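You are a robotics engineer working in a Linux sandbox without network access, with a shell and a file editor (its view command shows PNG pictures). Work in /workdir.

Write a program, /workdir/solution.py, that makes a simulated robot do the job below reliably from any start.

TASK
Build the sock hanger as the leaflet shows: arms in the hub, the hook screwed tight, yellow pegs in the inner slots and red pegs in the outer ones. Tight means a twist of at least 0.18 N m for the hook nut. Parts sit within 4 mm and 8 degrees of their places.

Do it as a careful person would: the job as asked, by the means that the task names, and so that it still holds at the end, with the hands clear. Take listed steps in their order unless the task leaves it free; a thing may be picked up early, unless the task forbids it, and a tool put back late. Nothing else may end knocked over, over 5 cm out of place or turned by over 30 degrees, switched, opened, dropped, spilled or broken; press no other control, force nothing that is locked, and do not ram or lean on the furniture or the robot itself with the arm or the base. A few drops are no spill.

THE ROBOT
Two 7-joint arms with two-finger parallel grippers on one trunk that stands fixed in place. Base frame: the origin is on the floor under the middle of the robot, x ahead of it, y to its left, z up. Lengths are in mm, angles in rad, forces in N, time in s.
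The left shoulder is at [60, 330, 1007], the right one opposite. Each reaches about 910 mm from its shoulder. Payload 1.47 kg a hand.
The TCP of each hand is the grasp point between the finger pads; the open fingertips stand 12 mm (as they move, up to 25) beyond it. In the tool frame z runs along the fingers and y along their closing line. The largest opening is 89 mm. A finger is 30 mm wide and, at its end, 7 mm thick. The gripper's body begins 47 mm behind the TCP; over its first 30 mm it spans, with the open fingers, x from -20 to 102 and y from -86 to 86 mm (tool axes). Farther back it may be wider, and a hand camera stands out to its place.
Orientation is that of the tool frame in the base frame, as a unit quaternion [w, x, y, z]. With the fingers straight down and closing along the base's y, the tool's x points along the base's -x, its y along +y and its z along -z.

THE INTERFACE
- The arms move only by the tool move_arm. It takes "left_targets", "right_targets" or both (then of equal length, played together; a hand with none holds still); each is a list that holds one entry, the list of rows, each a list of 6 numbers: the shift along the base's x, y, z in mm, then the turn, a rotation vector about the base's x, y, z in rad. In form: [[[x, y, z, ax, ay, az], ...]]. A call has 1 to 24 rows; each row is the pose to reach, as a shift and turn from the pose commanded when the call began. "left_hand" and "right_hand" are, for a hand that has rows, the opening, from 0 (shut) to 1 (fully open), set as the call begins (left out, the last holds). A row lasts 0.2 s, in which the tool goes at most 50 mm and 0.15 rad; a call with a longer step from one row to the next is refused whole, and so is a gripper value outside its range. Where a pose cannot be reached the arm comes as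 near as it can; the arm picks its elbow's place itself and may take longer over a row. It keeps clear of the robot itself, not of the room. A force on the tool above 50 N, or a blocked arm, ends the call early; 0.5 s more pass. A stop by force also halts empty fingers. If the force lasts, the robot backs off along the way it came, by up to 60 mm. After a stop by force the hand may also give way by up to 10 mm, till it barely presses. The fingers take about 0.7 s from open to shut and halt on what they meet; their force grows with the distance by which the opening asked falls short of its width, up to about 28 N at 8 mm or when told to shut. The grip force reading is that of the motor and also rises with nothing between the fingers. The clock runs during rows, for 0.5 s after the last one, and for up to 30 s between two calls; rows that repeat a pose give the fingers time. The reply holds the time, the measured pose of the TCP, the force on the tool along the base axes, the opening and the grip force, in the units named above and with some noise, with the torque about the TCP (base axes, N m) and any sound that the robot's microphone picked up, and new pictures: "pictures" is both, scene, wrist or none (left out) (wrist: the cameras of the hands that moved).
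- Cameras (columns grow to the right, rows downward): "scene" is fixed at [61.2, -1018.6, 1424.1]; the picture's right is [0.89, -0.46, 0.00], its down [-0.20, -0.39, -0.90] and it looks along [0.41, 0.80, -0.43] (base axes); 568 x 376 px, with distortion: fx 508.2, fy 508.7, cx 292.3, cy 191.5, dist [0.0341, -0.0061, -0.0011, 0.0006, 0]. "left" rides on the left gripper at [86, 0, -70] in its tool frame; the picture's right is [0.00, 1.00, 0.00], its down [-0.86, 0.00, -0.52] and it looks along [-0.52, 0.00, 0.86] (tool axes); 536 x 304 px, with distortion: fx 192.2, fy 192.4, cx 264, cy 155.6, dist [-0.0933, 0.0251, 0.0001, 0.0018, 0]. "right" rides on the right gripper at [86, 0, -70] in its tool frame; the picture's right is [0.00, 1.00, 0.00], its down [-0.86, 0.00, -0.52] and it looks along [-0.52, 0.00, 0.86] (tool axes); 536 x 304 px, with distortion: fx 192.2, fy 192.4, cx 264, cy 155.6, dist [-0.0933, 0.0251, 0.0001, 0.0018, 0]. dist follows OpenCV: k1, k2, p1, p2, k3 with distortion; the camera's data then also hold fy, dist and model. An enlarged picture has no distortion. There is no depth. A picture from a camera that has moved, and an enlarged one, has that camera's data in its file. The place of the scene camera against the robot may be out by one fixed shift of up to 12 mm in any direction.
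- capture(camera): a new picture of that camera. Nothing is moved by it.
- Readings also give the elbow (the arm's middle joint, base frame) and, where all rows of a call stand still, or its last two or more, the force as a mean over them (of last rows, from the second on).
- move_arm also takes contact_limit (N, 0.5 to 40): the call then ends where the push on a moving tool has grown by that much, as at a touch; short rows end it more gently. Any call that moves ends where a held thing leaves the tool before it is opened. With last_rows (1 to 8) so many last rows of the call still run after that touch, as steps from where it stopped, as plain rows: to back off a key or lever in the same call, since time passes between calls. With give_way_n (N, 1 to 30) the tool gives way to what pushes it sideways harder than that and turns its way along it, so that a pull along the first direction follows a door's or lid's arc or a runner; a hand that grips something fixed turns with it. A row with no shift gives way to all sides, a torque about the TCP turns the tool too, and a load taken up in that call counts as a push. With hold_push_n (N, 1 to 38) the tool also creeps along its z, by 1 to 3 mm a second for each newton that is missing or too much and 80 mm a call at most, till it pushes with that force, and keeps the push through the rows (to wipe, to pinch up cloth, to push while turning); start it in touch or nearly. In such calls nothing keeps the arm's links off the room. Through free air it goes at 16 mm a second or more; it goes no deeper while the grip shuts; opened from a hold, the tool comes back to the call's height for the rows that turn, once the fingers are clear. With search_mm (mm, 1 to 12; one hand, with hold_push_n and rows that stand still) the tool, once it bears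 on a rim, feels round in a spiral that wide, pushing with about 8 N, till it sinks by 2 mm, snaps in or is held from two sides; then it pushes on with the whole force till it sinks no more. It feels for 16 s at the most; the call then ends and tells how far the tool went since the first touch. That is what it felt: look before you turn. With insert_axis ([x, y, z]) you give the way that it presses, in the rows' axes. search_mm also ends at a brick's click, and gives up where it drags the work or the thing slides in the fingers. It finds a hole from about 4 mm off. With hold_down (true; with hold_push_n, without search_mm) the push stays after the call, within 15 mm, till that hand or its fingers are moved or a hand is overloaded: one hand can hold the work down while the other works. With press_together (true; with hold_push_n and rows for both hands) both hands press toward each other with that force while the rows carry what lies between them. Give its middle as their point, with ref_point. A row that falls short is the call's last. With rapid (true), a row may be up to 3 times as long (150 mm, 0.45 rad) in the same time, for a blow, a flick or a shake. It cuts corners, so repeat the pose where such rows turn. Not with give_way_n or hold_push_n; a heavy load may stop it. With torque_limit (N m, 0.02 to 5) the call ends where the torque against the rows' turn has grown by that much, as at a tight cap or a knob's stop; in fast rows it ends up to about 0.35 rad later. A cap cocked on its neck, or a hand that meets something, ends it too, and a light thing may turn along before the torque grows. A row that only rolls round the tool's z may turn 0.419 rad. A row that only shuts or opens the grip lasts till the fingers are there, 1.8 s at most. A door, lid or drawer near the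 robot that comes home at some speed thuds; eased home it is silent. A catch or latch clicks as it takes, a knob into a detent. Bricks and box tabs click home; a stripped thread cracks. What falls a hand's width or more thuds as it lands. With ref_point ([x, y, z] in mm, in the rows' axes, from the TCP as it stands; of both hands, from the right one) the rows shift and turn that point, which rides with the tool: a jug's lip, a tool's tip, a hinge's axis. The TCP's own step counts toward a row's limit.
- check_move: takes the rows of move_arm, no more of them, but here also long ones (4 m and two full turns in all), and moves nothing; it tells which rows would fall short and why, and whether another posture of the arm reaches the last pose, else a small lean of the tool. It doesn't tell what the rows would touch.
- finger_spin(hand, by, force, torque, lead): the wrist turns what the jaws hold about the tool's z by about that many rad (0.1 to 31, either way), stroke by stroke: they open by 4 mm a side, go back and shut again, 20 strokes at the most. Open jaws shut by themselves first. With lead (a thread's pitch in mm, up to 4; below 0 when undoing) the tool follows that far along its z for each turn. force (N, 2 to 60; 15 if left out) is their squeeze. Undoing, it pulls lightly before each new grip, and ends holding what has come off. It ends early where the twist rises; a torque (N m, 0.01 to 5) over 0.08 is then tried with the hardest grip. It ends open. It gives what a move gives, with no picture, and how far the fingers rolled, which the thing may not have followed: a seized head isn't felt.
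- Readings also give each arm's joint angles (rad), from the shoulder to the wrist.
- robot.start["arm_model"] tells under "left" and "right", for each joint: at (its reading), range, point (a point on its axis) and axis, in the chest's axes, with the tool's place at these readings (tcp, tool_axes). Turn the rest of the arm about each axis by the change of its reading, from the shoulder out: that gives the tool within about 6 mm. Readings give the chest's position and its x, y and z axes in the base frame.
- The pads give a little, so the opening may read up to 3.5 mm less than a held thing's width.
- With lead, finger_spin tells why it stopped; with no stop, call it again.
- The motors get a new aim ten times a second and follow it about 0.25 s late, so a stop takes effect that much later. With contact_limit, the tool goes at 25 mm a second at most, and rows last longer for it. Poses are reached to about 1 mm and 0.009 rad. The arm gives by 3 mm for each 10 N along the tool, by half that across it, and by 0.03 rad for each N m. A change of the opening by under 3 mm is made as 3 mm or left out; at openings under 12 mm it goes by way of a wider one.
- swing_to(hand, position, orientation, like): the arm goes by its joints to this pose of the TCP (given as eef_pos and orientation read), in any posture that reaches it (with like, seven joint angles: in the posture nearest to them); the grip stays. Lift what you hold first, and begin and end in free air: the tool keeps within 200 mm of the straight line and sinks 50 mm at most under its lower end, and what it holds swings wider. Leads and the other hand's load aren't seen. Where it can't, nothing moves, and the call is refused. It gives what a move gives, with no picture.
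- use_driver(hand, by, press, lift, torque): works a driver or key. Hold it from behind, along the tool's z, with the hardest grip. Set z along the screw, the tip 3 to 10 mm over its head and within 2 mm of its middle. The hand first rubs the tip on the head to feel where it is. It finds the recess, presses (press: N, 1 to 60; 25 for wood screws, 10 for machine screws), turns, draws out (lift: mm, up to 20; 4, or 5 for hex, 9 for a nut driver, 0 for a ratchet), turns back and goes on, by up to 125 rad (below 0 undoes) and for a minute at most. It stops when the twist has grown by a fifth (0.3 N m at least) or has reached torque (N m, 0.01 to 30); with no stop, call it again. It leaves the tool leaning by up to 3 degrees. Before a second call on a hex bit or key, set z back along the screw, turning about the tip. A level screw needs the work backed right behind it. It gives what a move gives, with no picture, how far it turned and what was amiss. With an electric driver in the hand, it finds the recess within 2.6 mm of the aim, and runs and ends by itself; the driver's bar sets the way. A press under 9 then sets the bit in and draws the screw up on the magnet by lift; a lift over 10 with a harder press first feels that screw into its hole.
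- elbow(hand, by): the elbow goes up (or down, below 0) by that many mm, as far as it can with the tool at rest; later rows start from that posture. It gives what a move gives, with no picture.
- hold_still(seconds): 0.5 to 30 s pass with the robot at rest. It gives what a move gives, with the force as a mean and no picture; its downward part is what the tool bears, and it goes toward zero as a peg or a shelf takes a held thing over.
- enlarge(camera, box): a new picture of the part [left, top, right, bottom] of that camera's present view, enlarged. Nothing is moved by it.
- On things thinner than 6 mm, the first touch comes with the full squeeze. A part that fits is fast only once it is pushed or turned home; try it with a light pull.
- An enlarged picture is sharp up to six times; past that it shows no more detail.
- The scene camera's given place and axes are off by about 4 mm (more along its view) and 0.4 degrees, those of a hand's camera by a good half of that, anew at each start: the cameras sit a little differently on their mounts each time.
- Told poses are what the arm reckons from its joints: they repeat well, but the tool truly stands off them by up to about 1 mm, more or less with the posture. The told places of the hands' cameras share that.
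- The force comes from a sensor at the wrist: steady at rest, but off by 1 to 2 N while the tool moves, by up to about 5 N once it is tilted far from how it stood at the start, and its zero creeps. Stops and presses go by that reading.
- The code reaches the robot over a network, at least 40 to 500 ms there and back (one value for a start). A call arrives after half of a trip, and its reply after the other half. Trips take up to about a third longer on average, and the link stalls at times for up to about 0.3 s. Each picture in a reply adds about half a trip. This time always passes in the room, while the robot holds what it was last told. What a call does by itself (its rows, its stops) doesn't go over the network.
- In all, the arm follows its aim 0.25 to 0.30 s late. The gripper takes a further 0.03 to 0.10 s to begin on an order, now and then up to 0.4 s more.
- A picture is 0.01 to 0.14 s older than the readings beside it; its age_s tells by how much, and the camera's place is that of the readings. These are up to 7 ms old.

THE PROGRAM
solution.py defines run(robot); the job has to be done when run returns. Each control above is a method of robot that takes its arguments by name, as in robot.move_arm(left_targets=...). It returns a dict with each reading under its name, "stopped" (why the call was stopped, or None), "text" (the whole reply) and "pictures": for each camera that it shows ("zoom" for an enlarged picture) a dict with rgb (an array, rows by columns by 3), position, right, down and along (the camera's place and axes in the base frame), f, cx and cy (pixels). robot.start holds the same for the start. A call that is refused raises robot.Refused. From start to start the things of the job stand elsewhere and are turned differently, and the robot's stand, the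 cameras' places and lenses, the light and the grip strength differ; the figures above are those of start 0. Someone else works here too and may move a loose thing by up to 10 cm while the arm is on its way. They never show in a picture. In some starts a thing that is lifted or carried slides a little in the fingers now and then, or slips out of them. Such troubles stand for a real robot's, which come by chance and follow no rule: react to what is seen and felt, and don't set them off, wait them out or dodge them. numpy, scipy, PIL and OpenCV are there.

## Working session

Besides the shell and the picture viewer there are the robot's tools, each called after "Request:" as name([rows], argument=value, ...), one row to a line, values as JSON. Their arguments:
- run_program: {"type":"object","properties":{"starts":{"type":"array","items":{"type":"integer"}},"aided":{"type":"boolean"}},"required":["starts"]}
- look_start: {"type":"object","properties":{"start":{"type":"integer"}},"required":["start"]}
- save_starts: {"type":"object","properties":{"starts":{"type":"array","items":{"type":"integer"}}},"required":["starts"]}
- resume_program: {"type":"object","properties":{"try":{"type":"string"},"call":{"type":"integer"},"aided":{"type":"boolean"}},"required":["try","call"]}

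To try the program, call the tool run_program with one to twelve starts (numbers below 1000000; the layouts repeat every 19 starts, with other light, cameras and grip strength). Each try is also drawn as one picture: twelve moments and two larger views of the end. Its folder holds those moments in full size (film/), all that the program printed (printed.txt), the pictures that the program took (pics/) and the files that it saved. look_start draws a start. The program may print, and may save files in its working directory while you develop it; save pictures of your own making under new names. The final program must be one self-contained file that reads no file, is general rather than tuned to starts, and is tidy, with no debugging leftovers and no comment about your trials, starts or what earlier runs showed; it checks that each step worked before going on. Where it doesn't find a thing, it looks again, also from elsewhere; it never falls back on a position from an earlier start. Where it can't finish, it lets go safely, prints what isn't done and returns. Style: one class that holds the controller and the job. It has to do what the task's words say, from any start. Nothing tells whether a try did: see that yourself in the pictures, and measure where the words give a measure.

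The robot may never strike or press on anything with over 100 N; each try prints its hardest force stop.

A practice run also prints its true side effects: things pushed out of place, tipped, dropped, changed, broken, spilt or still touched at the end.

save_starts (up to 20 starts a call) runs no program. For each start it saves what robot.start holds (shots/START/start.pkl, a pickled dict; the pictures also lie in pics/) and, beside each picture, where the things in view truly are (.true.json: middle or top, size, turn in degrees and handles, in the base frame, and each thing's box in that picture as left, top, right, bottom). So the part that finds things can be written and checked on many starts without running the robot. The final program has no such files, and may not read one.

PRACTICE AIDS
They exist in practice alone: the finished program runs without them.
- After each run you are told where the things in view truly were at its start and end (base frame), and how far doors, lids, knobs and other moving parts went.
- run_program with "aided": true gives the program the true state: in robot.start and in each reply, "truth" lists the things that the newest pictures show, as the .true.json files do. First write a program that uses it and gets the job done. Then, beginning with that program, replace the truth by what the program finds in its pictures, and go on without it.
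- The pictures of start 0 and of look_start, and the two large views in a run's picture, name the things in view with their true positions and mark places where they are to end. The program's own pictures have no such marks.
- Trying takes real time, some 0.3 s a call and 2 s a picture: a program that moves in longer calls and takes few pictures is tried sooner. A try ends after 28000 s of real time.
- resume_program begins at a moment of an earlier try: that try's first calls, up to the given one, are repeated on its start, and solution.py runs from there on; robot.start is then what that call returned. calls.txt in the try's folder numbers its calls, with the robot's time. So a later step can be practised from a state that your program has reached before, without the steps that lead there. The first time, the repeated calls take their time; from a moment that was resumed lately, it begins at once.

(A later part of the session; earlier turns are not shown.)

View /tmp/m_a.png

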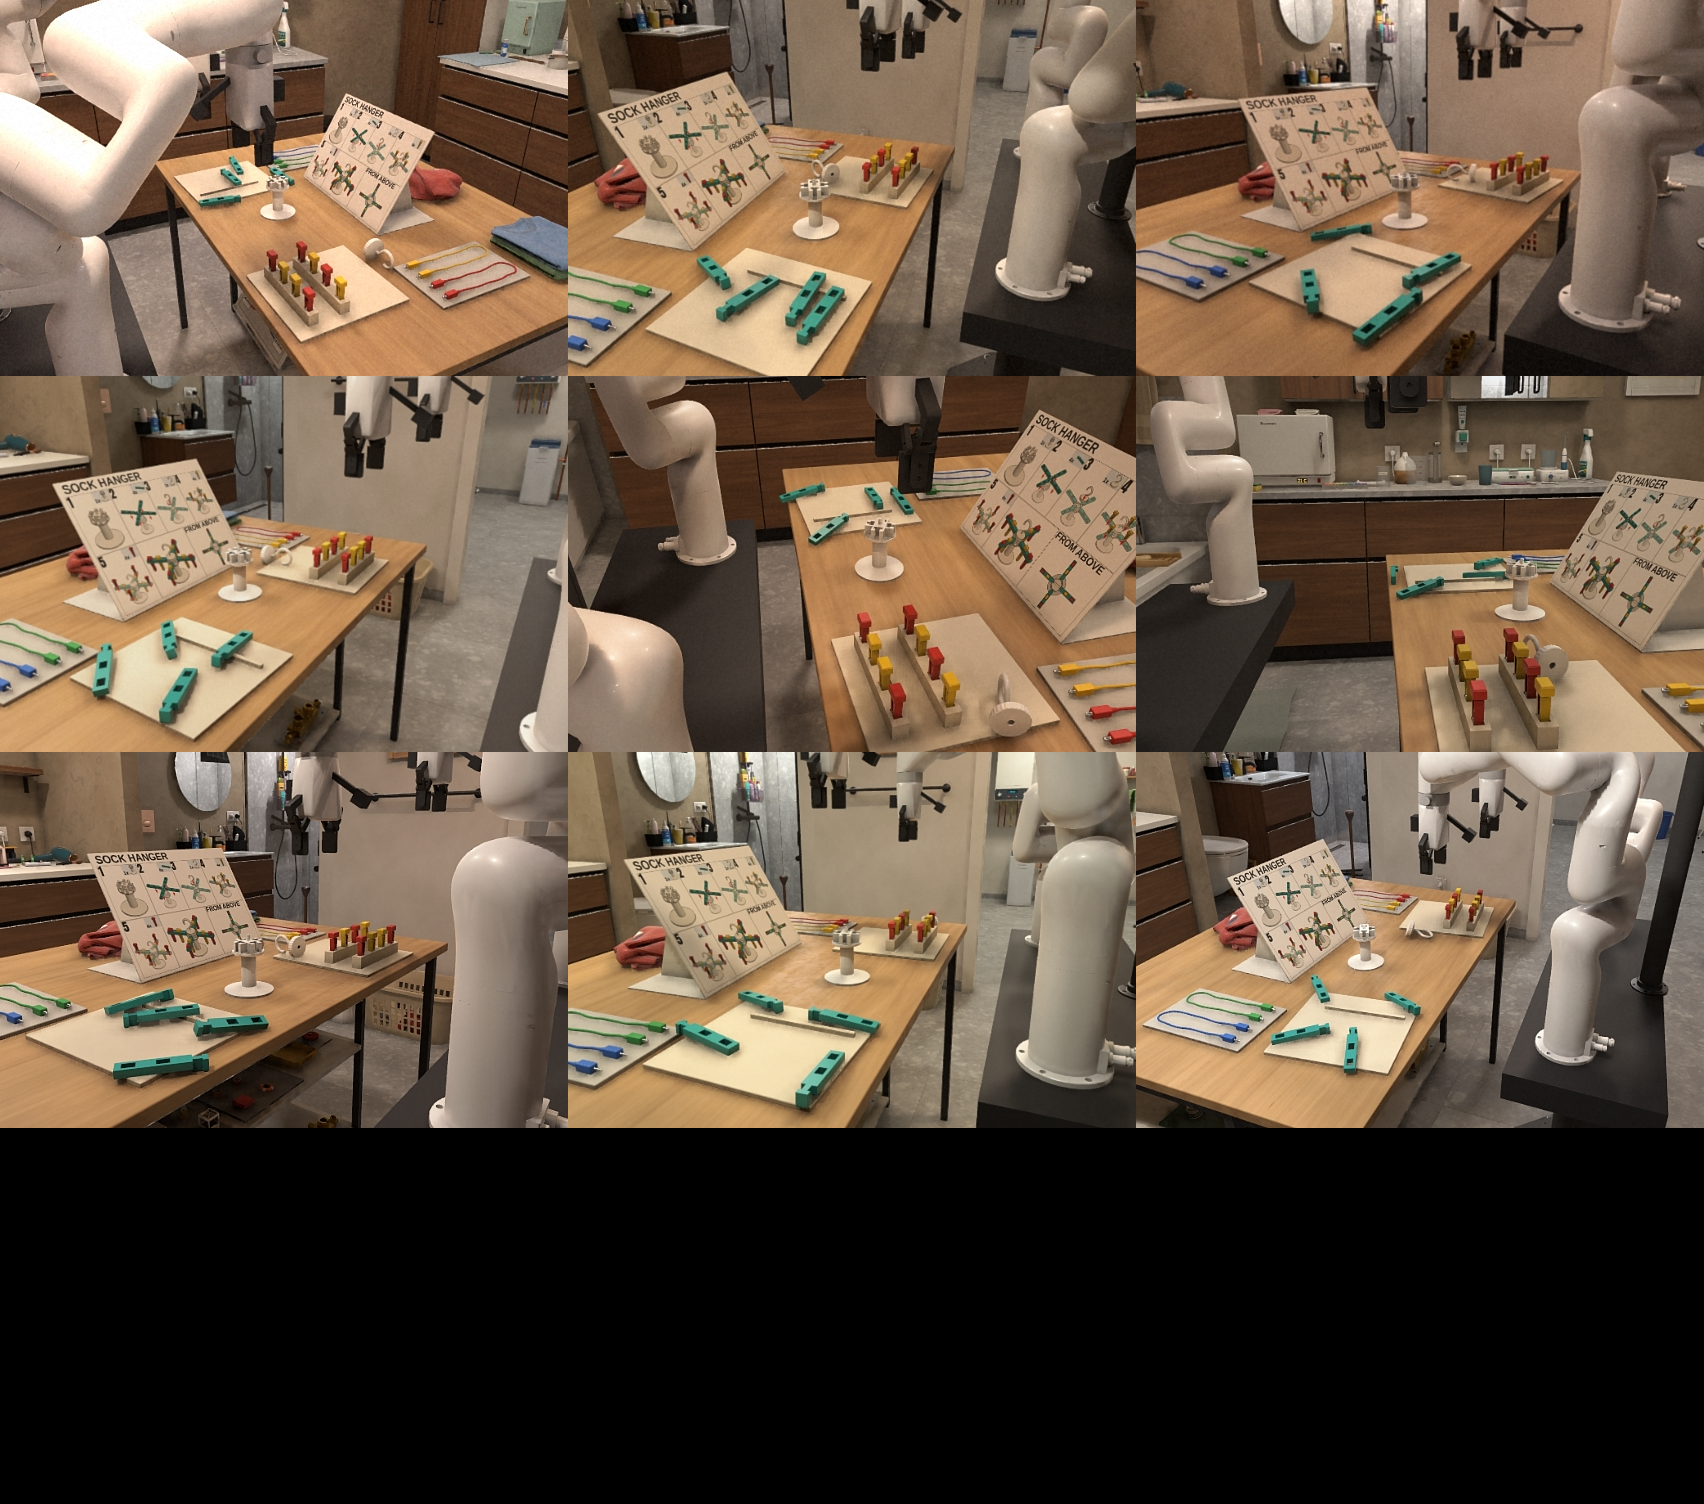

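View /tmp/m_b.png

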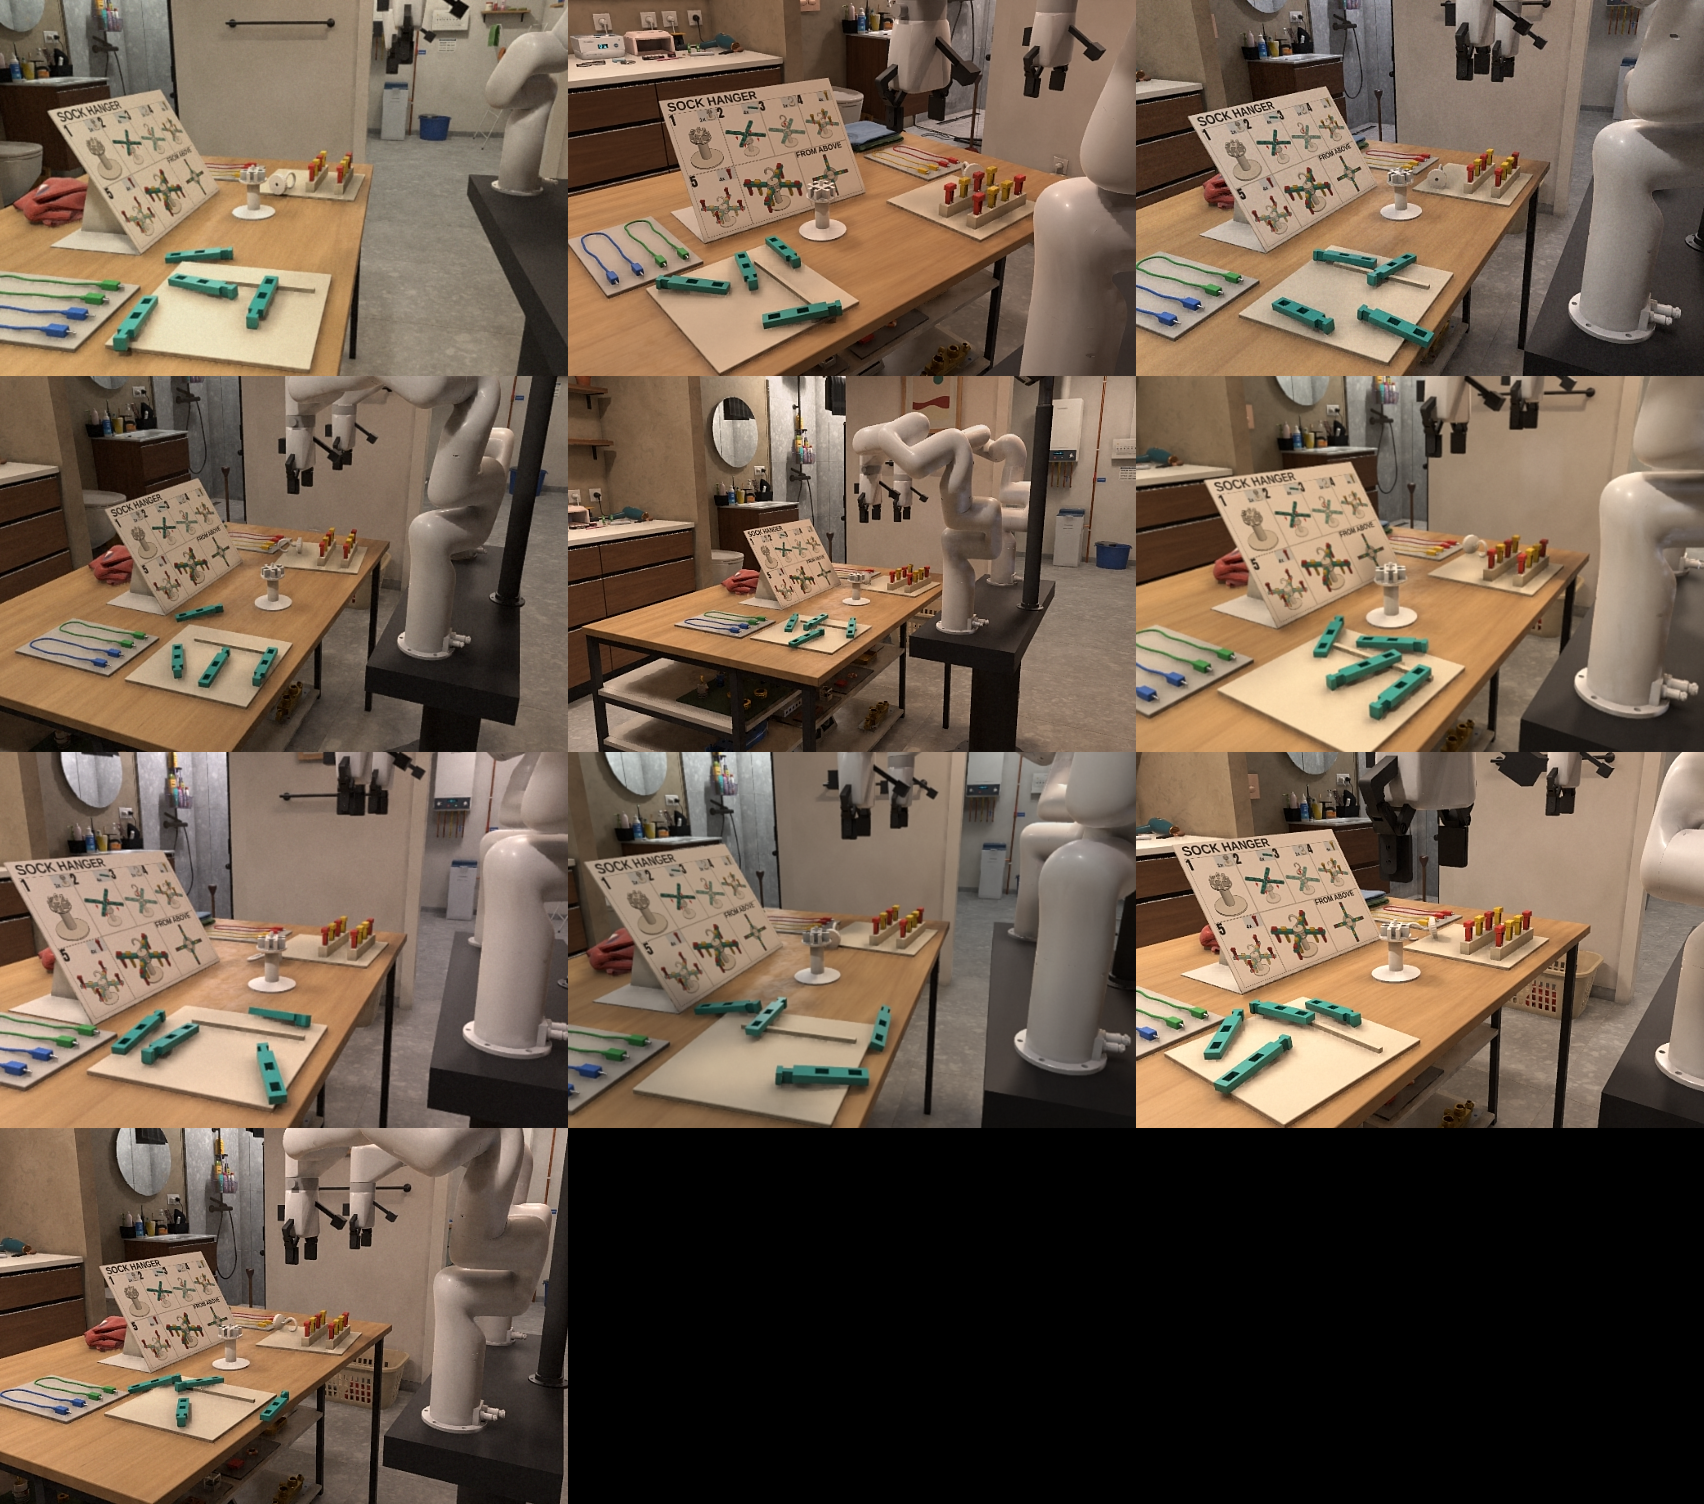

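```bash
cd /workdir; cat > /tmp/tr.py <<'E'
import json,glob,pickle,numpy as np
for i in range(19):
    T={}
    for f in glob.glob(f'shots/{i}/pics/*.true.json'):
        for t in json.load(open(f))['things']:
            T[(t['name'],tuple(t['centre']))]=t
    s=pickle.load(open(f'shots/{i}/start.pkl','rb'))
    print('==',i,'L',s['left_eef_pos'],'R',s['right_eef_pos'],'cam',s['pictures']['scene']['position'],s['pictures']['left']['f'],s['pictures']['left']['rgb'].shape, s['chest position'])
    for k in sorted(T):
        t=T[k]
        if t['name']=='hanger peg': continue
        print('   ',t['name'][:16].ljust(16),t['centre'],t['yaw'],t['tilt'],t['foot_top_z'],t['size'] if i==0 or t['name']=='hook nut' else '')
E
python3 /tmp/tr.py
```

```text
== 0 L [386.2, 63.8, 1096.0] R [377.8, -266.9, 1111.2] cam [   61.2 -1018.6  1424.1] 192.2 (304, 536, 3) [0.1, -0.1, 1007.1]
    hanger arm       [493.0, 258.0, 750.0] 173.0 0 [740.0, 760.0] [122.0, 22.0, 20.0]
    hanger arm       [575.0, 388.0, 758.0] -86.0 0 [748.0, 768.0] [122.0, 22.0, 20.0]
    hanger arm       [630.0, 477.0, 755.0] -97.0 5 [740.0, 770.0] [122.0, 22.0, 20.0]
    hanger arm       [735.0, 337.0, 754.0] 97.0 170 [740.0, 769.0] [122.0, 22.0, 20.0]
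    hanger peg board [554.0, -238.0, 758.0] -88.0 0 [740.0, 776.0] [250.0, 270.0, 36.0]
    hook nut         [724.0, -219.0, 765.0] -89.0 91 [738.0, 792.0] [52.0, 52.0, 84.0]
    sock hanger hub  [621.0, 136.0, 798.0] -176.0 0 [740.0, 856.0] [100.0, 100.0, 116.0]
== 1 L [373.5, 273.2, 1099.4] R [387.8, -55.3, 1069.0] cam [ 121.9 1067.3 1239.1] 192.2 (304, 536, 3) [-0.0, -0.1, 1007.3]
    hanger arm       [368.0, 565.0, 758.0] -94.0 0 [748.0, 768.0] 
    hanger arm       [407.0, 536.0, 758.0] -88.0 0 [748.0, 768.0] 
    hanger arm       [498.0, 564.0, 755.0] -104.0 5 [740.0, 770.0] 
    hanger arm       [598.0, 520.0, 752.0] -34.0 9 [732.0, 771.0] 
    hanger peg board [465.0, 13.0, 758.0] -93.0 0 [740.0, 776.0] 
    hook nut         [588.0, 65.0, 773.0] -26.0 91 [746.0, 800.0] [52.0, 52.0, 84.0]
    sock hanger hub  [500.0, 298.0, 798.0] 27.0 0 [740.0, 856.0] 
    yellow plug      [674.0, -67.0, 754.0] -90.0 90 [748.0, 761.0] 
== 2 L [387.2, 60.4, 1056.1] R [461.1, -370.9, 1067.1] cam [  -5.4  963.  1105. ] 192.2 (304, 536, 3) [0.1, -0.1, 1007.2]
    hanger arm       [305.0, 517.0, 754.0] 82.0 6 [738.0, 770.0] 
    hanger arm       [317.0, 376.0, 758.0] -104.0 0 [748.0, 768.0] 
    hanger arm       [450.0, 516.0, 755.0] -43.0 5 [740.0, 770.0] 
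    hanger arm       [566.0, 303.0, 748.0] 46.0 7 [732.0, 764.0] 
    hanger peg board [418.0, -221.0, 758.0] -97.0 0 [740.0, 776.0] 
    hook nut         [522.0, -170.0, 773.0] 15.0 91 [746.0, 800.0] [52.0, 52.0, 84.0]
    red plug         [624.0, -343.0, 754.0] -90.0 90 [748.0, 761.0] 
    sock hanger hub  [499.0, 168.0, 798.0] 37.0 0 [740.0, 856.0] 
== 3 L [429.4, 172.8, 1057.7] R [418.7, -197.4, 1081.2] cam [ 135.8  946.3 1187.7] 192.2 (304, 536, 3) [0.0, -0.1, 1007.0]
    hanger arm       [571.0, 517.0, 755.0] -65.0 5 [740.0, 770.0] 
    hanger arm       [579.0, 374.0, 757.0] -81.0 7 [739.0, 775.0] 
    hanger arm       [698.0, 404.0, 756.0] -43.0 15 [740.0, 772.0] 
    hanger arm       [720.0, 529.0, 755.0] 136.0 8 [738.0, 771.0] 
    hanger peg board [630.0, -97.0, 758.0] -89.0 0 [740.0, 776.0] 
    hook nut         [739.0, -47.0, 771.0] -2.0 83 [740.0, 802.0] [52.0, 52.0, 84.0]
    sock hanger hub  [727.0, 146.0, 798.0] 71.0 0 [740.0, 856.0] 
== 4 L [422.6, 189.0, 1073.3] R [336.6, -200.3, 1119.9] cam [ 205.2 -668.1 1309.8] 192.2 (304, 536, 3) [-0.0, 0.2, 1007.0]
    hanger arm       [291.0, 561.0, 753.0] -165.0 8 [735.0, 771.0] 
    hanger arm       [332.0, 353.0, 753.0] -139.0 13 [732.0, 773.0] 
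    hanger arm       [468.0, 494.0, 755.0] 92.0 5 [740.0, 770.0] 
    hanger arm       [530.0, 461.0, 755.0] -85.0 5 [740.0, 770.0] 
    hanger peg board [424.0, -134.0, 758.0] -86.0 0 [740.0, 776.0] 
    hook nut         [495.0, -221.0, 773.0] 75.0 91 [746.0, 800.0] [52.0, 52.0, 84.0]
    sock hanger hub  [411.0, 187.0, 798.0] 154.0 0 [740.0, 856.0] 
    sock hanger leaf [740.0, 115.0, 873.0] -87.0 0 [740.0, 1005.0] 
== 5 L [381.5, 87.6, 1115.3] R [411.4, -291.2, 1122.5] cam [ 379.6 -809.8 1091.4] 192.2 (304, 536, 3) [-0.0, 0.1, 1007.0]
    hanger arm       [418.0, 449.0, 751.0] -91.0 90 [740.0, 762.0] 
    hanger arm       [473.0, 304.0, 752.0] -150.0 12 [732.0, 773.0] 
    hanger arm       [646.0, 383.0, 756.0] 167.0 10 [740.0, 771.0] 
    hanger arm       [676.0, 511.0, 755.0] 46.0 5 [740.0, 770.0] 
    hanger peg board [577.0, -223.0, 758.0] -91.0 0 [740.0, 776.0] 
    hook nut         [609.0, -127.0, 773.0] 103.0 91 [746.0, 800.0] [52.0, 52.0, 84.0]
    sock hanger hub  [660.0, 143.0, 798.0] 151.0 0 [740.0, 856.0] 
== 6 L [456.3, 77.3, 1027.9] R [375.9, -269.5, 1109.5] cam [ -42.4  851.7 1074.3] 192.2 (304, 536, 3) [0.3, -0.1, 1007.0]
    hanger arm       [446.0, 458.0, 750.0] 51.0 0 [740.0, 760.0] 
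    hanger arm       [459.0, 309.0, 755.0] -111.0 22 [733.0, 778.0] 
    hanger arm       [578.0, 349.0, 758.0] -123.0 0 [748.0, 768.0] 
    hanger arm       [661.0, 327.0, 756.0] 78.0 15 [740.0, 772.0] 
    hanger arm board [579.0, 378.0, 748.0] -88.0 0 [740.0, 756.0] 
    hanger peg board [560.0, -221.0, 758.0] -91.0 0 [740.0, 776.0] 
    hook nut         [674.0, -128.0, 773.0] -8.0 91 [746.0, 800.0] [52.0, 52.0, 84.0]
    sock hanger hub  [581.0, 125.0, 798.0] -102.0 0 [740.0, 856.0] 
== 7 L [528.2, 75.8, 1109.7] R [476.6, -378.6, 1020.7] cam [ 131.1  978.8 1093.4] 192.2 (304, 536, 3) [0.1, 0.1, 1007.2]
    hanger arm       [360.0, 500.0, 755.0] -88.0 5 [740.0, 770.0] 
    hanger arm       [396.0, 338.0, 755.0] 179.0 5 [740.0, 770.0] 
    hanger arm       [572.0, 311.0, 754.0] -24.0 7 [737.0, 771.0] 
    hanger arm       [572.0, 464.0, 755.0] 169.0 5 [740.0, 770.0] 
    hanger peg board [461.0, -190.0, 758.0] -89.0 0 [740.0, 776.0] 
    hook nut         [403.0, -324.0, 771.0] -97.0 83 [740.0, 802.0] [52.0, 52.0, 84.0]
    red plug         [674.0, -343.0, 754.0] -90.0 90 [748.0, 761.0] 
    sock hanger hub  [482.0, 107.0, 798.0] 13.0 0 [740.0, 856.0] 
== 8 L [454.8, 84.6, 1025.7] R [398.4, -235.4, 1046.7] cam [   4.7 1259.9 1414.6] 192.2 (304, 536, 3) [0.1, 0.0, 1007.1]
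    hanger arm       [441.0, 321.0, 753.0] -30.0 13 [732.0, 773.0] 
    hanger arm       [464.0, 524.0, 754.0] 115.0 6 [738.0, 770.0] 
    hanger arm       [590.0, 518.0, 755.0] 38.0 5 [740.0, 770.0] 
    hanger arm       [660.0, 336.0, 750.0] 135.0 0 [740.0, 760.0] 
    hanger peg board [520.0, -231.0, 758.0] -83.0 0 [740.0, 776.0] 
    hook nut         [552.0, -66.0, 756.0] 110.0 109 [717.0, 795.0] [52.0, 52.0, 84.0]
    sock hanger hub  [629.0, 149.0, 798.0] -152.0 0 [740.0, 856.0] 
    sock hanger leaf [845.0, 113.0, 873.0] -91.0 0 [740.0, 1005.0] 
== 9 L [389.5, 41.0, 1095.9] R [409.6, -368.6, 1053.6] cam [ 405.3 1019.1 1128.2] 192.2 (304, 536, 3) [0.0, 0.0, 1007.2]
    hanger arm       [575.0, 410.0, 758.0] -89.0 0 [748.0, 768.0] 
    hanger arm       [679.0, 383.0, 755.0] -15.0 5 [740.0, 770.0] 
    hanger arm       [732.0, 493.0, 755.0] -81.0 5 [740.0, 770.0] 
    hanger arm       [734.0, 264.0, 747.0] 16.0 5 [732.0, 762.0] 
    hanger peg board [609.0, -259.0, 758.0] -93.0 0 [740.0, 776.0] 
    hook nut         [664.0, -166.0, 773.0] -116.0 91 [746.0, 800.0] [52.0, 52.0, 84.0]
    sock hanger hub  [706.0, 0.0, 798.0] -79.0 0 [740.0, 856.0] 
== 10 L [408.4, 216.4, 1029.7] R [421.3, -191.0, 1020.3] cam [-134.5  806.8 1247.4] 192.2 (304, 536, 3) [-0.0, -0.1, 1006.9]
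    hanger arm       [416.0, 449.0, 755.0] 62.0 5 [740.0, 770.0] 
    hanger arm       [591.0, 447.0, 755.0] -19.0 5 [740.0, 770.0] 
    hanger arm       [604.0, 362.0, 755.0] -9.0 5 [740.0, 770.0] 
    hanger arm       [606.0, 541.0, 755.0] -137.0 5 [740.0, 770.0] 
    hanger peg board [529.0, -95.0, 758.0] -89.0 0 [740.0, 776.0] 
    hook nut         [619.0, -224.0, 768.0] -30.0 101 [734.0, 801.0] [52.0, 52.0, 84.0]
    sock hanger hub  [645.0, 235.0, 798.0] -169.0 0 [740.0, 856.0] 
    yellow plug      [724.0, -209.0, 754.0] -90.0 90 [748.0, 761.0] 
== 11 L [372.2, 121.2, 1082.5] R [409.3, -216.5, 1033.9] cam [  69.6  986.3 1199.9] 192.2 (304, 536, 3) [0.0, -0.0, 1007.0]
    hanger arm       [350.0, 507.0, 753.0] 179.0 7 [736.0, 771.0] 
    hanger arm       [430.0, 367.0, 756.0] -99.0 7 [738.0, 773.0] 
    hanger arm       [490.0, 543.0, 755.0] -10.0 5 [740.0, 770.0] 
    hanger arm       [529.0, 376.0, 756.0] -169.0 13 [740.0, 772.0] 
    hanger peg board [454.0, -152.0, 758.0] -90.0 0 [740.0, 776.0] 
    hook nut         [539.0, -94.0, 773.0] -76.0 91 [746.0, 800.0] [52.0, 52.0, 84.0]
    sock hanger hub  [550.0, 109.0, 798.0] 149.0 0 [740.0, 856.0] 
    yellow plug      [674.0, -209.0, 754.0] -90.0 90 [748.0, 761.0] 
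== 12 L [437.7, 150.3, 1042.3] R [426.3, -180.0, 1046.7] cam [ -47.4 1379.6 1336.2] 192.2 (304, 536, 3) [0.1, 0.1, 1007.1]
    hanger arm       [348.0, 570.0, 758.0] -81.0 0 [748.0, 768.0] 
    hanger arm       [441.0, 610.0, 755.0] 97.0 5 [740.0, 770.0] 
    hanger arm       [530.0, 615.0, 755.0] -55.0 5 [740.0, 770.0] 
    hanger arm       [615.0, 395.0, 747.0] 47.0 5 [732.0, 762.0] 
    hanger peg board [469.0, -129.0, 758.0] -83.0 0 [740.0, 776.0] 
    hook nut         [583.0, -115.0, 773.0] 15.0 91 [746.0, 800.0] [52.0, 52.0, 84.0]
    red plug         [674.0, -201.0, 754.0] -90.0 90 [748.0, 761.0] 
    sock hanger hub  [473.0, 255.0, 798.0] -44.0 0 [740.0, 856.0] 
== 13 L [416.9, 201.0, 1048.2] R [439.0, -147.0, 1012.9] cam [-340.7 1789.7 1246.4] 192.2 (304, 536, 3) [0.1, 0.2, 1006.9]
    hanger arm       [322.0, 522.0, 757.0] 113.0 7 [740.0, 774.0] 
    hanger arm       [397.0, 647.0, 755.0] 76.0 5 [739.0, 770.0] 
    hanger arm       [448.0, 519.0, 758.0] -88.0 0 [748.0, 768.0] 
    hanger arm       [509.0, 556.0, 755.0] 112.0 5 [740.0, 770.0] 
    hanger peg board [423.0, -76.0, 758.0] -95.0 0 [740.0, 776.0] 
    hook nut         [556.0, 10.0, 773.0] 72.0 91 [746.0, 800.0] [52.0, 52.0, 84.0]
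    sock hanger hub  [468.0, 208.0, 798.0] -133.0 0 [740.0, 856.0] 
    yellow plug      [624.0, -159.0, 754.0] -90.0 90 [748.0, 761.0] 
== 14 L [424.4, 186.6, 1062.6] R [377.1, -105.4, 1102.3] cam [   9.4  985.6 1130.6] 192.2 (304, 536, 3) [0.0, -0.2, 1007.1]
    hanger arm       [320.0, 508.0, 758.0] -93.0 0 [748.0, 768.0] 
    hanger arm       [398.0, 488.0, 758.0] -111.0 0 [748.0, 768.0] 
    hanger arm       [411.0, 396.0, 755.0] 16.0 5 [740.0, 770.0] 
    hanger arm       [519.0, 426.0, 755.0] 114.0 5 [740.0, 770.0] 
    hanger peg board [417.0, -93.0, 758.0] -91.0 0 [740.0, 776.0] 
    hook nut         [507.0, -173.0, 773.0] 150.0 91 [746.0, 800.0] [52.0, 52.0, 84.0]
    sock hanger hub  [491.0, 281.0, 798.0] -145.0 0 [740.0, 856.0] 
    sock hanger leaf [740.0, 220.0, 873.0] -90.0 0 [740.0, 1005.0] 
== 15 L [360.5, 153.3, 1098.0] R [364.5, -144.0, 1105.7] cam [ 127.9 1097.7 1078.2] 192.2 (304, 536, 3) [-0.1, 0.2, 1007.0]
    hanger arm       [356.0, 580.0, 755.0] 123.0 5 [740.0, 770.0] 
    hanger arm       [415.0, 399.0, 753.0] -17.0 22 [733.0, 774.0] 
    hanger arm       [526.0, 548.0, 755.0] -89.0 5 [740.0, 770.0] 
    hanger arm       [590.0, 535.0, 755.0] 96.0 5 [740.0, 770.0] 
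    hanger peg board [470.0, -100.0, 758.0] -92.0 0 [740.0, 776.0] 
    hook nut         [594.0, 63.0, 756.0] 94.0 109 [717.0, 794.0] [52.0, 52.0, 84.0]
    sock hanger hub  [503.0, 219.0, 798.0] -70.0 0 [740.0, 856.0] 
== 16 L [453.6, 90.9, 1047.6] R [453.2, -324.6, 1050.3] cam [ 172.5  982.9 1099.8] 192.2 (304, 536, 3) [-0.0, 0.1, 1007.0]
    hanger arm       [332.0, 352.0, 749.0] 97.0 20 [732.0, 765.0] 
    hanger arm       [369.0, 516.0, 754.0] -159.0 6 [737.0, 771.0] 
    hanger arm       [518.0, 386.0, 758.0] 93.0 0 [748.0, 768.0] 
    hanger arm       [608.0, 367.0, 752.0] 6.0 9 [732.0, 771.0] 
    hanger peg board [467.0, -182.0, 758.0] -97.0 0 [740.0, 776.0] 
    hook nut         [576.0, -89.0, 771.0] 97.0 83 [740.0, 802.0] [52.0, 52.0, 84.0]
    red plug         [674.0, -293.0, 754.0] -90.0 90 [748.0, 761.0] 
    sock hanger hub  [527.0, 149.0, 798.0] -70.0 0 [740.0, 856.0] 
== 17 L [303.9, 647.5, 1044.3] R [442.6, -134.8, 1055.6] cam [  42.3 1054.8 1120.8] 192.2 (304, 536, 3) [0.1, -0.0, 1006.9]
    hanger arm       [565.0, 664.0, 755.0] 96.0 5 [739.0, 770.0] 
    hanger arm       [589.0, 490.0, 755.0] -9.0 5 [740.0, 770.0] 
    hanger arm       [653.0, 542.0, 758.0] -174.0 0 [748.0, 768.0] 
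    hanger arm       [671.0, 632.0, 755.0] 125.0 5 [740.0, 770.0] 
    hanger arm board [569.0, 591.0, 748.0] -95.0 0 [740.0, 756.0] 
    hanger peg board [576.0, -3.0, 758.0] -89.0 0 [740.0, 776.0] 
    hook nut         [715.0, 42.0, 768.0] 33.0 101 [734.0, 801.0] [52.0, 52.0, 84.0]
    sock hanger hub  [628.0, 262.0, 798.0] 28.0 0 [740.0, 856.0] 
== 18 L [440.5, 258.4, 1043.4] R [440.0, -143.1, 1041.4] cam [ -88.4 1322.6 1186.4] 192.2 (304, 536, 3) [-0.1, -0.2, 1007.1]
    hanger arm       [405.0, 449.0, 750.0] 97.0 180 [740.0, 760.0] 
    hanger arm       [550.0, 577.0, 755.0] -53.0 5 [740.0, 770.0] 
    hanger arm       [616.0, 436.0, 756.0] -111.0 7 [738.0, 773.0] 
    hanger arm       [711.0, 480.0, 752.0] 49.0 9 [732.0, 771.0] 
    hanger arm board [568.0, 516.0, 748.0] -89.0 0 [740.0, 756.0] 
    hanger peg board [567.0, -67.0, 758.0] -83.0 0 [740.0, 776.0] 
    hook nut         [670.0, -104.0, 773.0] 172.0 91 [746.0, 800.0] [52.0, 52.0, 84.0]
    sock hanger hub  [655.0, 249.0, 798.0] -171.0 0 [740.0, 856.0] 
```

```bash
cd /workdir; cat > solution.py <<'E'
import numpy as np
from PIL import Image
def run(robot):
    def sv(r,n):
        for k,p in r['pictures'].items():
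            Image.fromarray(p['rgb']).save(f'{n}_{k}.png')
    print(robot.start['truth'])
    for n,b in dict(l1=[90,70,190,170],l2=[170,70,270,170],l3=[100,150,200,250],l4=[190,140,290,240],lall=[80,70,300,250],hub=[220,170,290,245],hook=[370,150,430,200],pegs=[370,150,470,230],arm=[80,230,230,300],arm2=[180,280,290,350]).items():
        r=robot.enlarge(camera='scene',box=b)
        print(r['text'])
        sv(r,n)
E
```

```text
(no output)
```

Request:
run_program(starts=[10], aided=true)

```text
start 10: the program ran to its end; ended at 2 s after 10 calls; force stops 0; side effects: none; picture: runs/003_start10/film.png
truly, at the start (base frame, mm): sock hanger hub middle [645.0, 235.0, 798.0], turned -169.0 degrees; hanger arm middle [416.0, 449.0, 755.0], turned 62.0 degrees; hanger peg middle [440.0, -123.0, 784.0], turned -89.0 degrees; hanger peg middle [438.0, -19.0, 784.0], turned -89.0 degrees; hanger arm middle [591.0, 447.0, 755.0], turned -19.0 degrees; hanger peg middle [516.0, -173.0, 784.0], turned -89.0 degrees; hanger peg middle [441.0, -174.0, 784.0], turned -89.0 degrees; hanger arm middle [604.0, 362.0, 755.0], turned -9.0 degrees; hanger peg middle [514.0, -69.0, 784.0], turned -89.0 degrees; hanger peg middle [515.0, -121.0, 784.0], turned -89.0 degrees; hanger arm middle [606.0, 541.0, 755.0], turned -137.0 degrees; hanger peg middle [439.0, -71.0, 784.0], turned -89.0 degrees; hanger peg middle [513.0, -17.0, 784.0], turned -89.0 degrees; hook nut middle [619.0, -224.0, 768.0], turned -30.0 degrees; hanger peg board middle [529.0, -95.0, 758.0], turned -89.0 degrees; yellow plug middle [724.0, -209.0, 754.0], turned -90.0 degrees
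truly, at the end (base frame, mm): sock hanger hub middle [645.0, 235.0, 798.0], turned -169.0 degrees; hanger arm middle [416.0, 449.0, 755.0], turned 62.0 degrees; hanger peg middle [440.0, -123.0, 784.0], turned -89.0 degrees; hanger peg middle [438.0, -19.0, 784.0], turned -89.0 degrees; hanger arm middle [591.0, 447.0, 755.0], turned -19.0 degrees; hanger peg middle [516.0, -173.0, 784.0], turned -89.0 degrees; hanger peg middle [441.0, -174.0, 784.0], turned -89.0 degrees; hanger arm middle [604.0, 362.0, 755.0], turned -9.0 degrees; hanger peg middle [514.0, -69.0, 784.0], turned -89.0 degrees; hanger peg middle [515.0, -121.0, 784.0], turned -89.0 degrees; hanger arm middle [606.0, 541.0, 755.0], turned -137.0 degrees; hanger peg middle [439.0, -71.0, 784.0], turned -89.0 degrees; hanger peg middle [513.0, -17.0, 784.0], turned -89.0 degrees; hook nut middle [619.0, -224.0, 768.0], turned -30.0 degrees; hanger peg board middle [529.0, -95.0, 758.0], turned -89.0 degrees; yellow plug middle [724.0, -209.0, 754.0], turned -90.0 degrees
0.0], 'yaw': 62.0, 'tilt': 5, 'foot_top_z': [740.0, 770.0]}, {'name': 'hanger peg', 'centre': [440.0, -123.0, 784.0], 'size': [24.0, 16.0, 72.0], 'yaw': -89.0, 'tilt': 0, 'foot_top_z': [748.0, 820.0]}, {'name': 'hanger peg', 'centre': [438.0, -19.0, 784.0], 'size': [24.0, 16.0, 72.0], 'yaw': -89.0, 'tilt': 0, 'foot_top_z': [748.0, 820.0]}, {'name': 'hanger arm', 'centre': [591.0, 447.0, 755.0], 'size': [122.0, 22.0, 20.0], 'yaw': -19.0, 'tilt': 5, 'foot_top_z': [740.0, 770.0]}, {'name': 'hanger peg', 'centre': [516.0, -173.0, 784.0], 'size': [24.0, 16.0, 72.0], 'yaw': -89.0, 'tilt': 0, 'foot_top_z': [748.0, 820.0]}, {'name': 'hanger peg', 'centre': [441.0, -174.0, 784.0], 'size': [24.0, 16.0, 72.0], 'yaw': -89.0, 'tilt': 0, 'foot_top_z':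 [748.0, 820.0]}, {'name': 'hanger arm', 'centre': [604.0, 362.0, 755.0], 'size': [122.0, 22.0, 20.0], 'yaw': -9.0, 'tilt': 5, 'foot_top_z': [740.0, 770.0]}, {'name': 'hanger peg', 'centre': [514.0, -69.0, 784.0], 'size': [24.0, 16.0, 72.0], 'yaw': -89.0, 'tilt': 0, 'foot_top_z': [748.0, 820.0]}, {'name': 'hanger peg', 'centre': [515.0, -121.0, 784.0], 'size': [24.0, 16.0, 72.0], 'yaw': -89.0, 'tilt': 0, 'foot_top_z': [748.0, 820.0]}, {'name': 'hanger arm', 'centre': [606.0, 541.0, 755.0], 'size': [122.0, 22.0, 20.0], 'yaw': -137.0, 'tilt': 5, 'foot_top_z': [740.0, 770.0]}, {'name': 'hanger peg', 'centre': [439.0, -71.0, 784.0], 'size': [24.0, 16.0, 72.0], 'yaw': -89.0, 'tilt': 0, 'foot_top_z': [748.0, 820.0]}, {'name': 'hanger peg', 'centre': [513.0, -17.0, 784.0], 'size': [24.0, 16.0, 72.0], 'yaw': -89.0, 'tilt': 0, 'foot_top_z': [748.0, 820.0]}, {'name': 'hook nut', 'centre': [619.0, -224.0, 768.0], 'size': [52.0, 52.0, 84.0], 'yaw': -30.0, 'tilt': 101, 'foot_top_z': [734.0, 801.0]}, {'name': 'hanger peg board', 'centre': [529.0, -95.0, 758.0], 'size': [250.0, 270.0, 36.0], 'yaw': -89.0, 'tilt': 0, 'foot_top_z': [740.0, 776.0]}, {'name': 'yellow plug', 'centre': [724.0, -209.0, 754.0], 'size': [13.0, 13.0, 48.0], 'yaw': -90.0, 'tilt': 90, 'foot_top_z': [748.0, 761.0]}]
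3.78 times; it has an f, cx and cy of its own
3.78 times; it has an f, cx and cy of its own
3.77 times; it has an f, cx and cy of its own
3.77 times; it has an f, cx and cy of its own
2.10 times; it has an f, cx and cy of its own
5.03 times; it has an f, cx and cy of its own
7.55 times; it has an f, cx and cy of its own
4.71 times; it has an f, cx and cy of its own
3.81 times; it has an f, cx and cy of its own
5.17 times; it has an f, cx and cy of its own
```

```bash
cd /workdir; ls -R runs/003_start10 | head -60; cd runs/003_start10; python3 -c "
from PIL import Image
import glob
fs=sorted(glob.glob('*_zoom.png'));print(fs)
W=Image.new('RGB',(1700,1200));x=y=0
for f in fs:
    im=Image.open(f)
    if x+im.width>1700: x=0;y+=380
    W.paste(im,(x,y));x+=im.width
W.save('/tmp/m.png')
"
```

```text
runs/003_start10:
arm2_zoom.png
arm_zoom.png
calls.txt
film
film.png
hook_zoom.png
hub_zoom.png
l1_zoom.png
l2_zoom.png
l3_zoom.png
l4_zoom.png
lall_zoom.png
pegs_zoom.png
pics
printed.txt
solution.py

runs/003_start10/film:
00_0s.png
01_0s.png
02_0s.png
03_0s.png
04_0s.png
05_0s.png
06_2s.png
07_2s.png
08_2s.png
09_2s.png
10_2s.png
11_2s.png

runs/003_start10/pics:
000_left.json
000_left.png
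000_right.json
000_right.png
000_scene.json
000_scene.png
001_zoom.json
001_zoom.png
002_zoom.json
002_zoom.png
003_zoom.json
003_zoom.png
004_zoom.json
004_zoom.png
005_zoom.json
005_zoom.png
006_zoom.json
006_zoom.png
007_zoom.json
007_zoom.png
008_zoom.json
008_zoom.png
009_zoom.json
009_zoom.png
010_zoom.json
010_zoom.png
['arm2_zoom.png', 'arm_zoom.png', 'hook_zoom.png', 'hub_zoom.png', 'l1_zoom.png', 'l2_zoom.png', 'l3_zoom.png', 'l4_zoom.png', 'lall_zoom.png', 'pegs_zoom.png']
```

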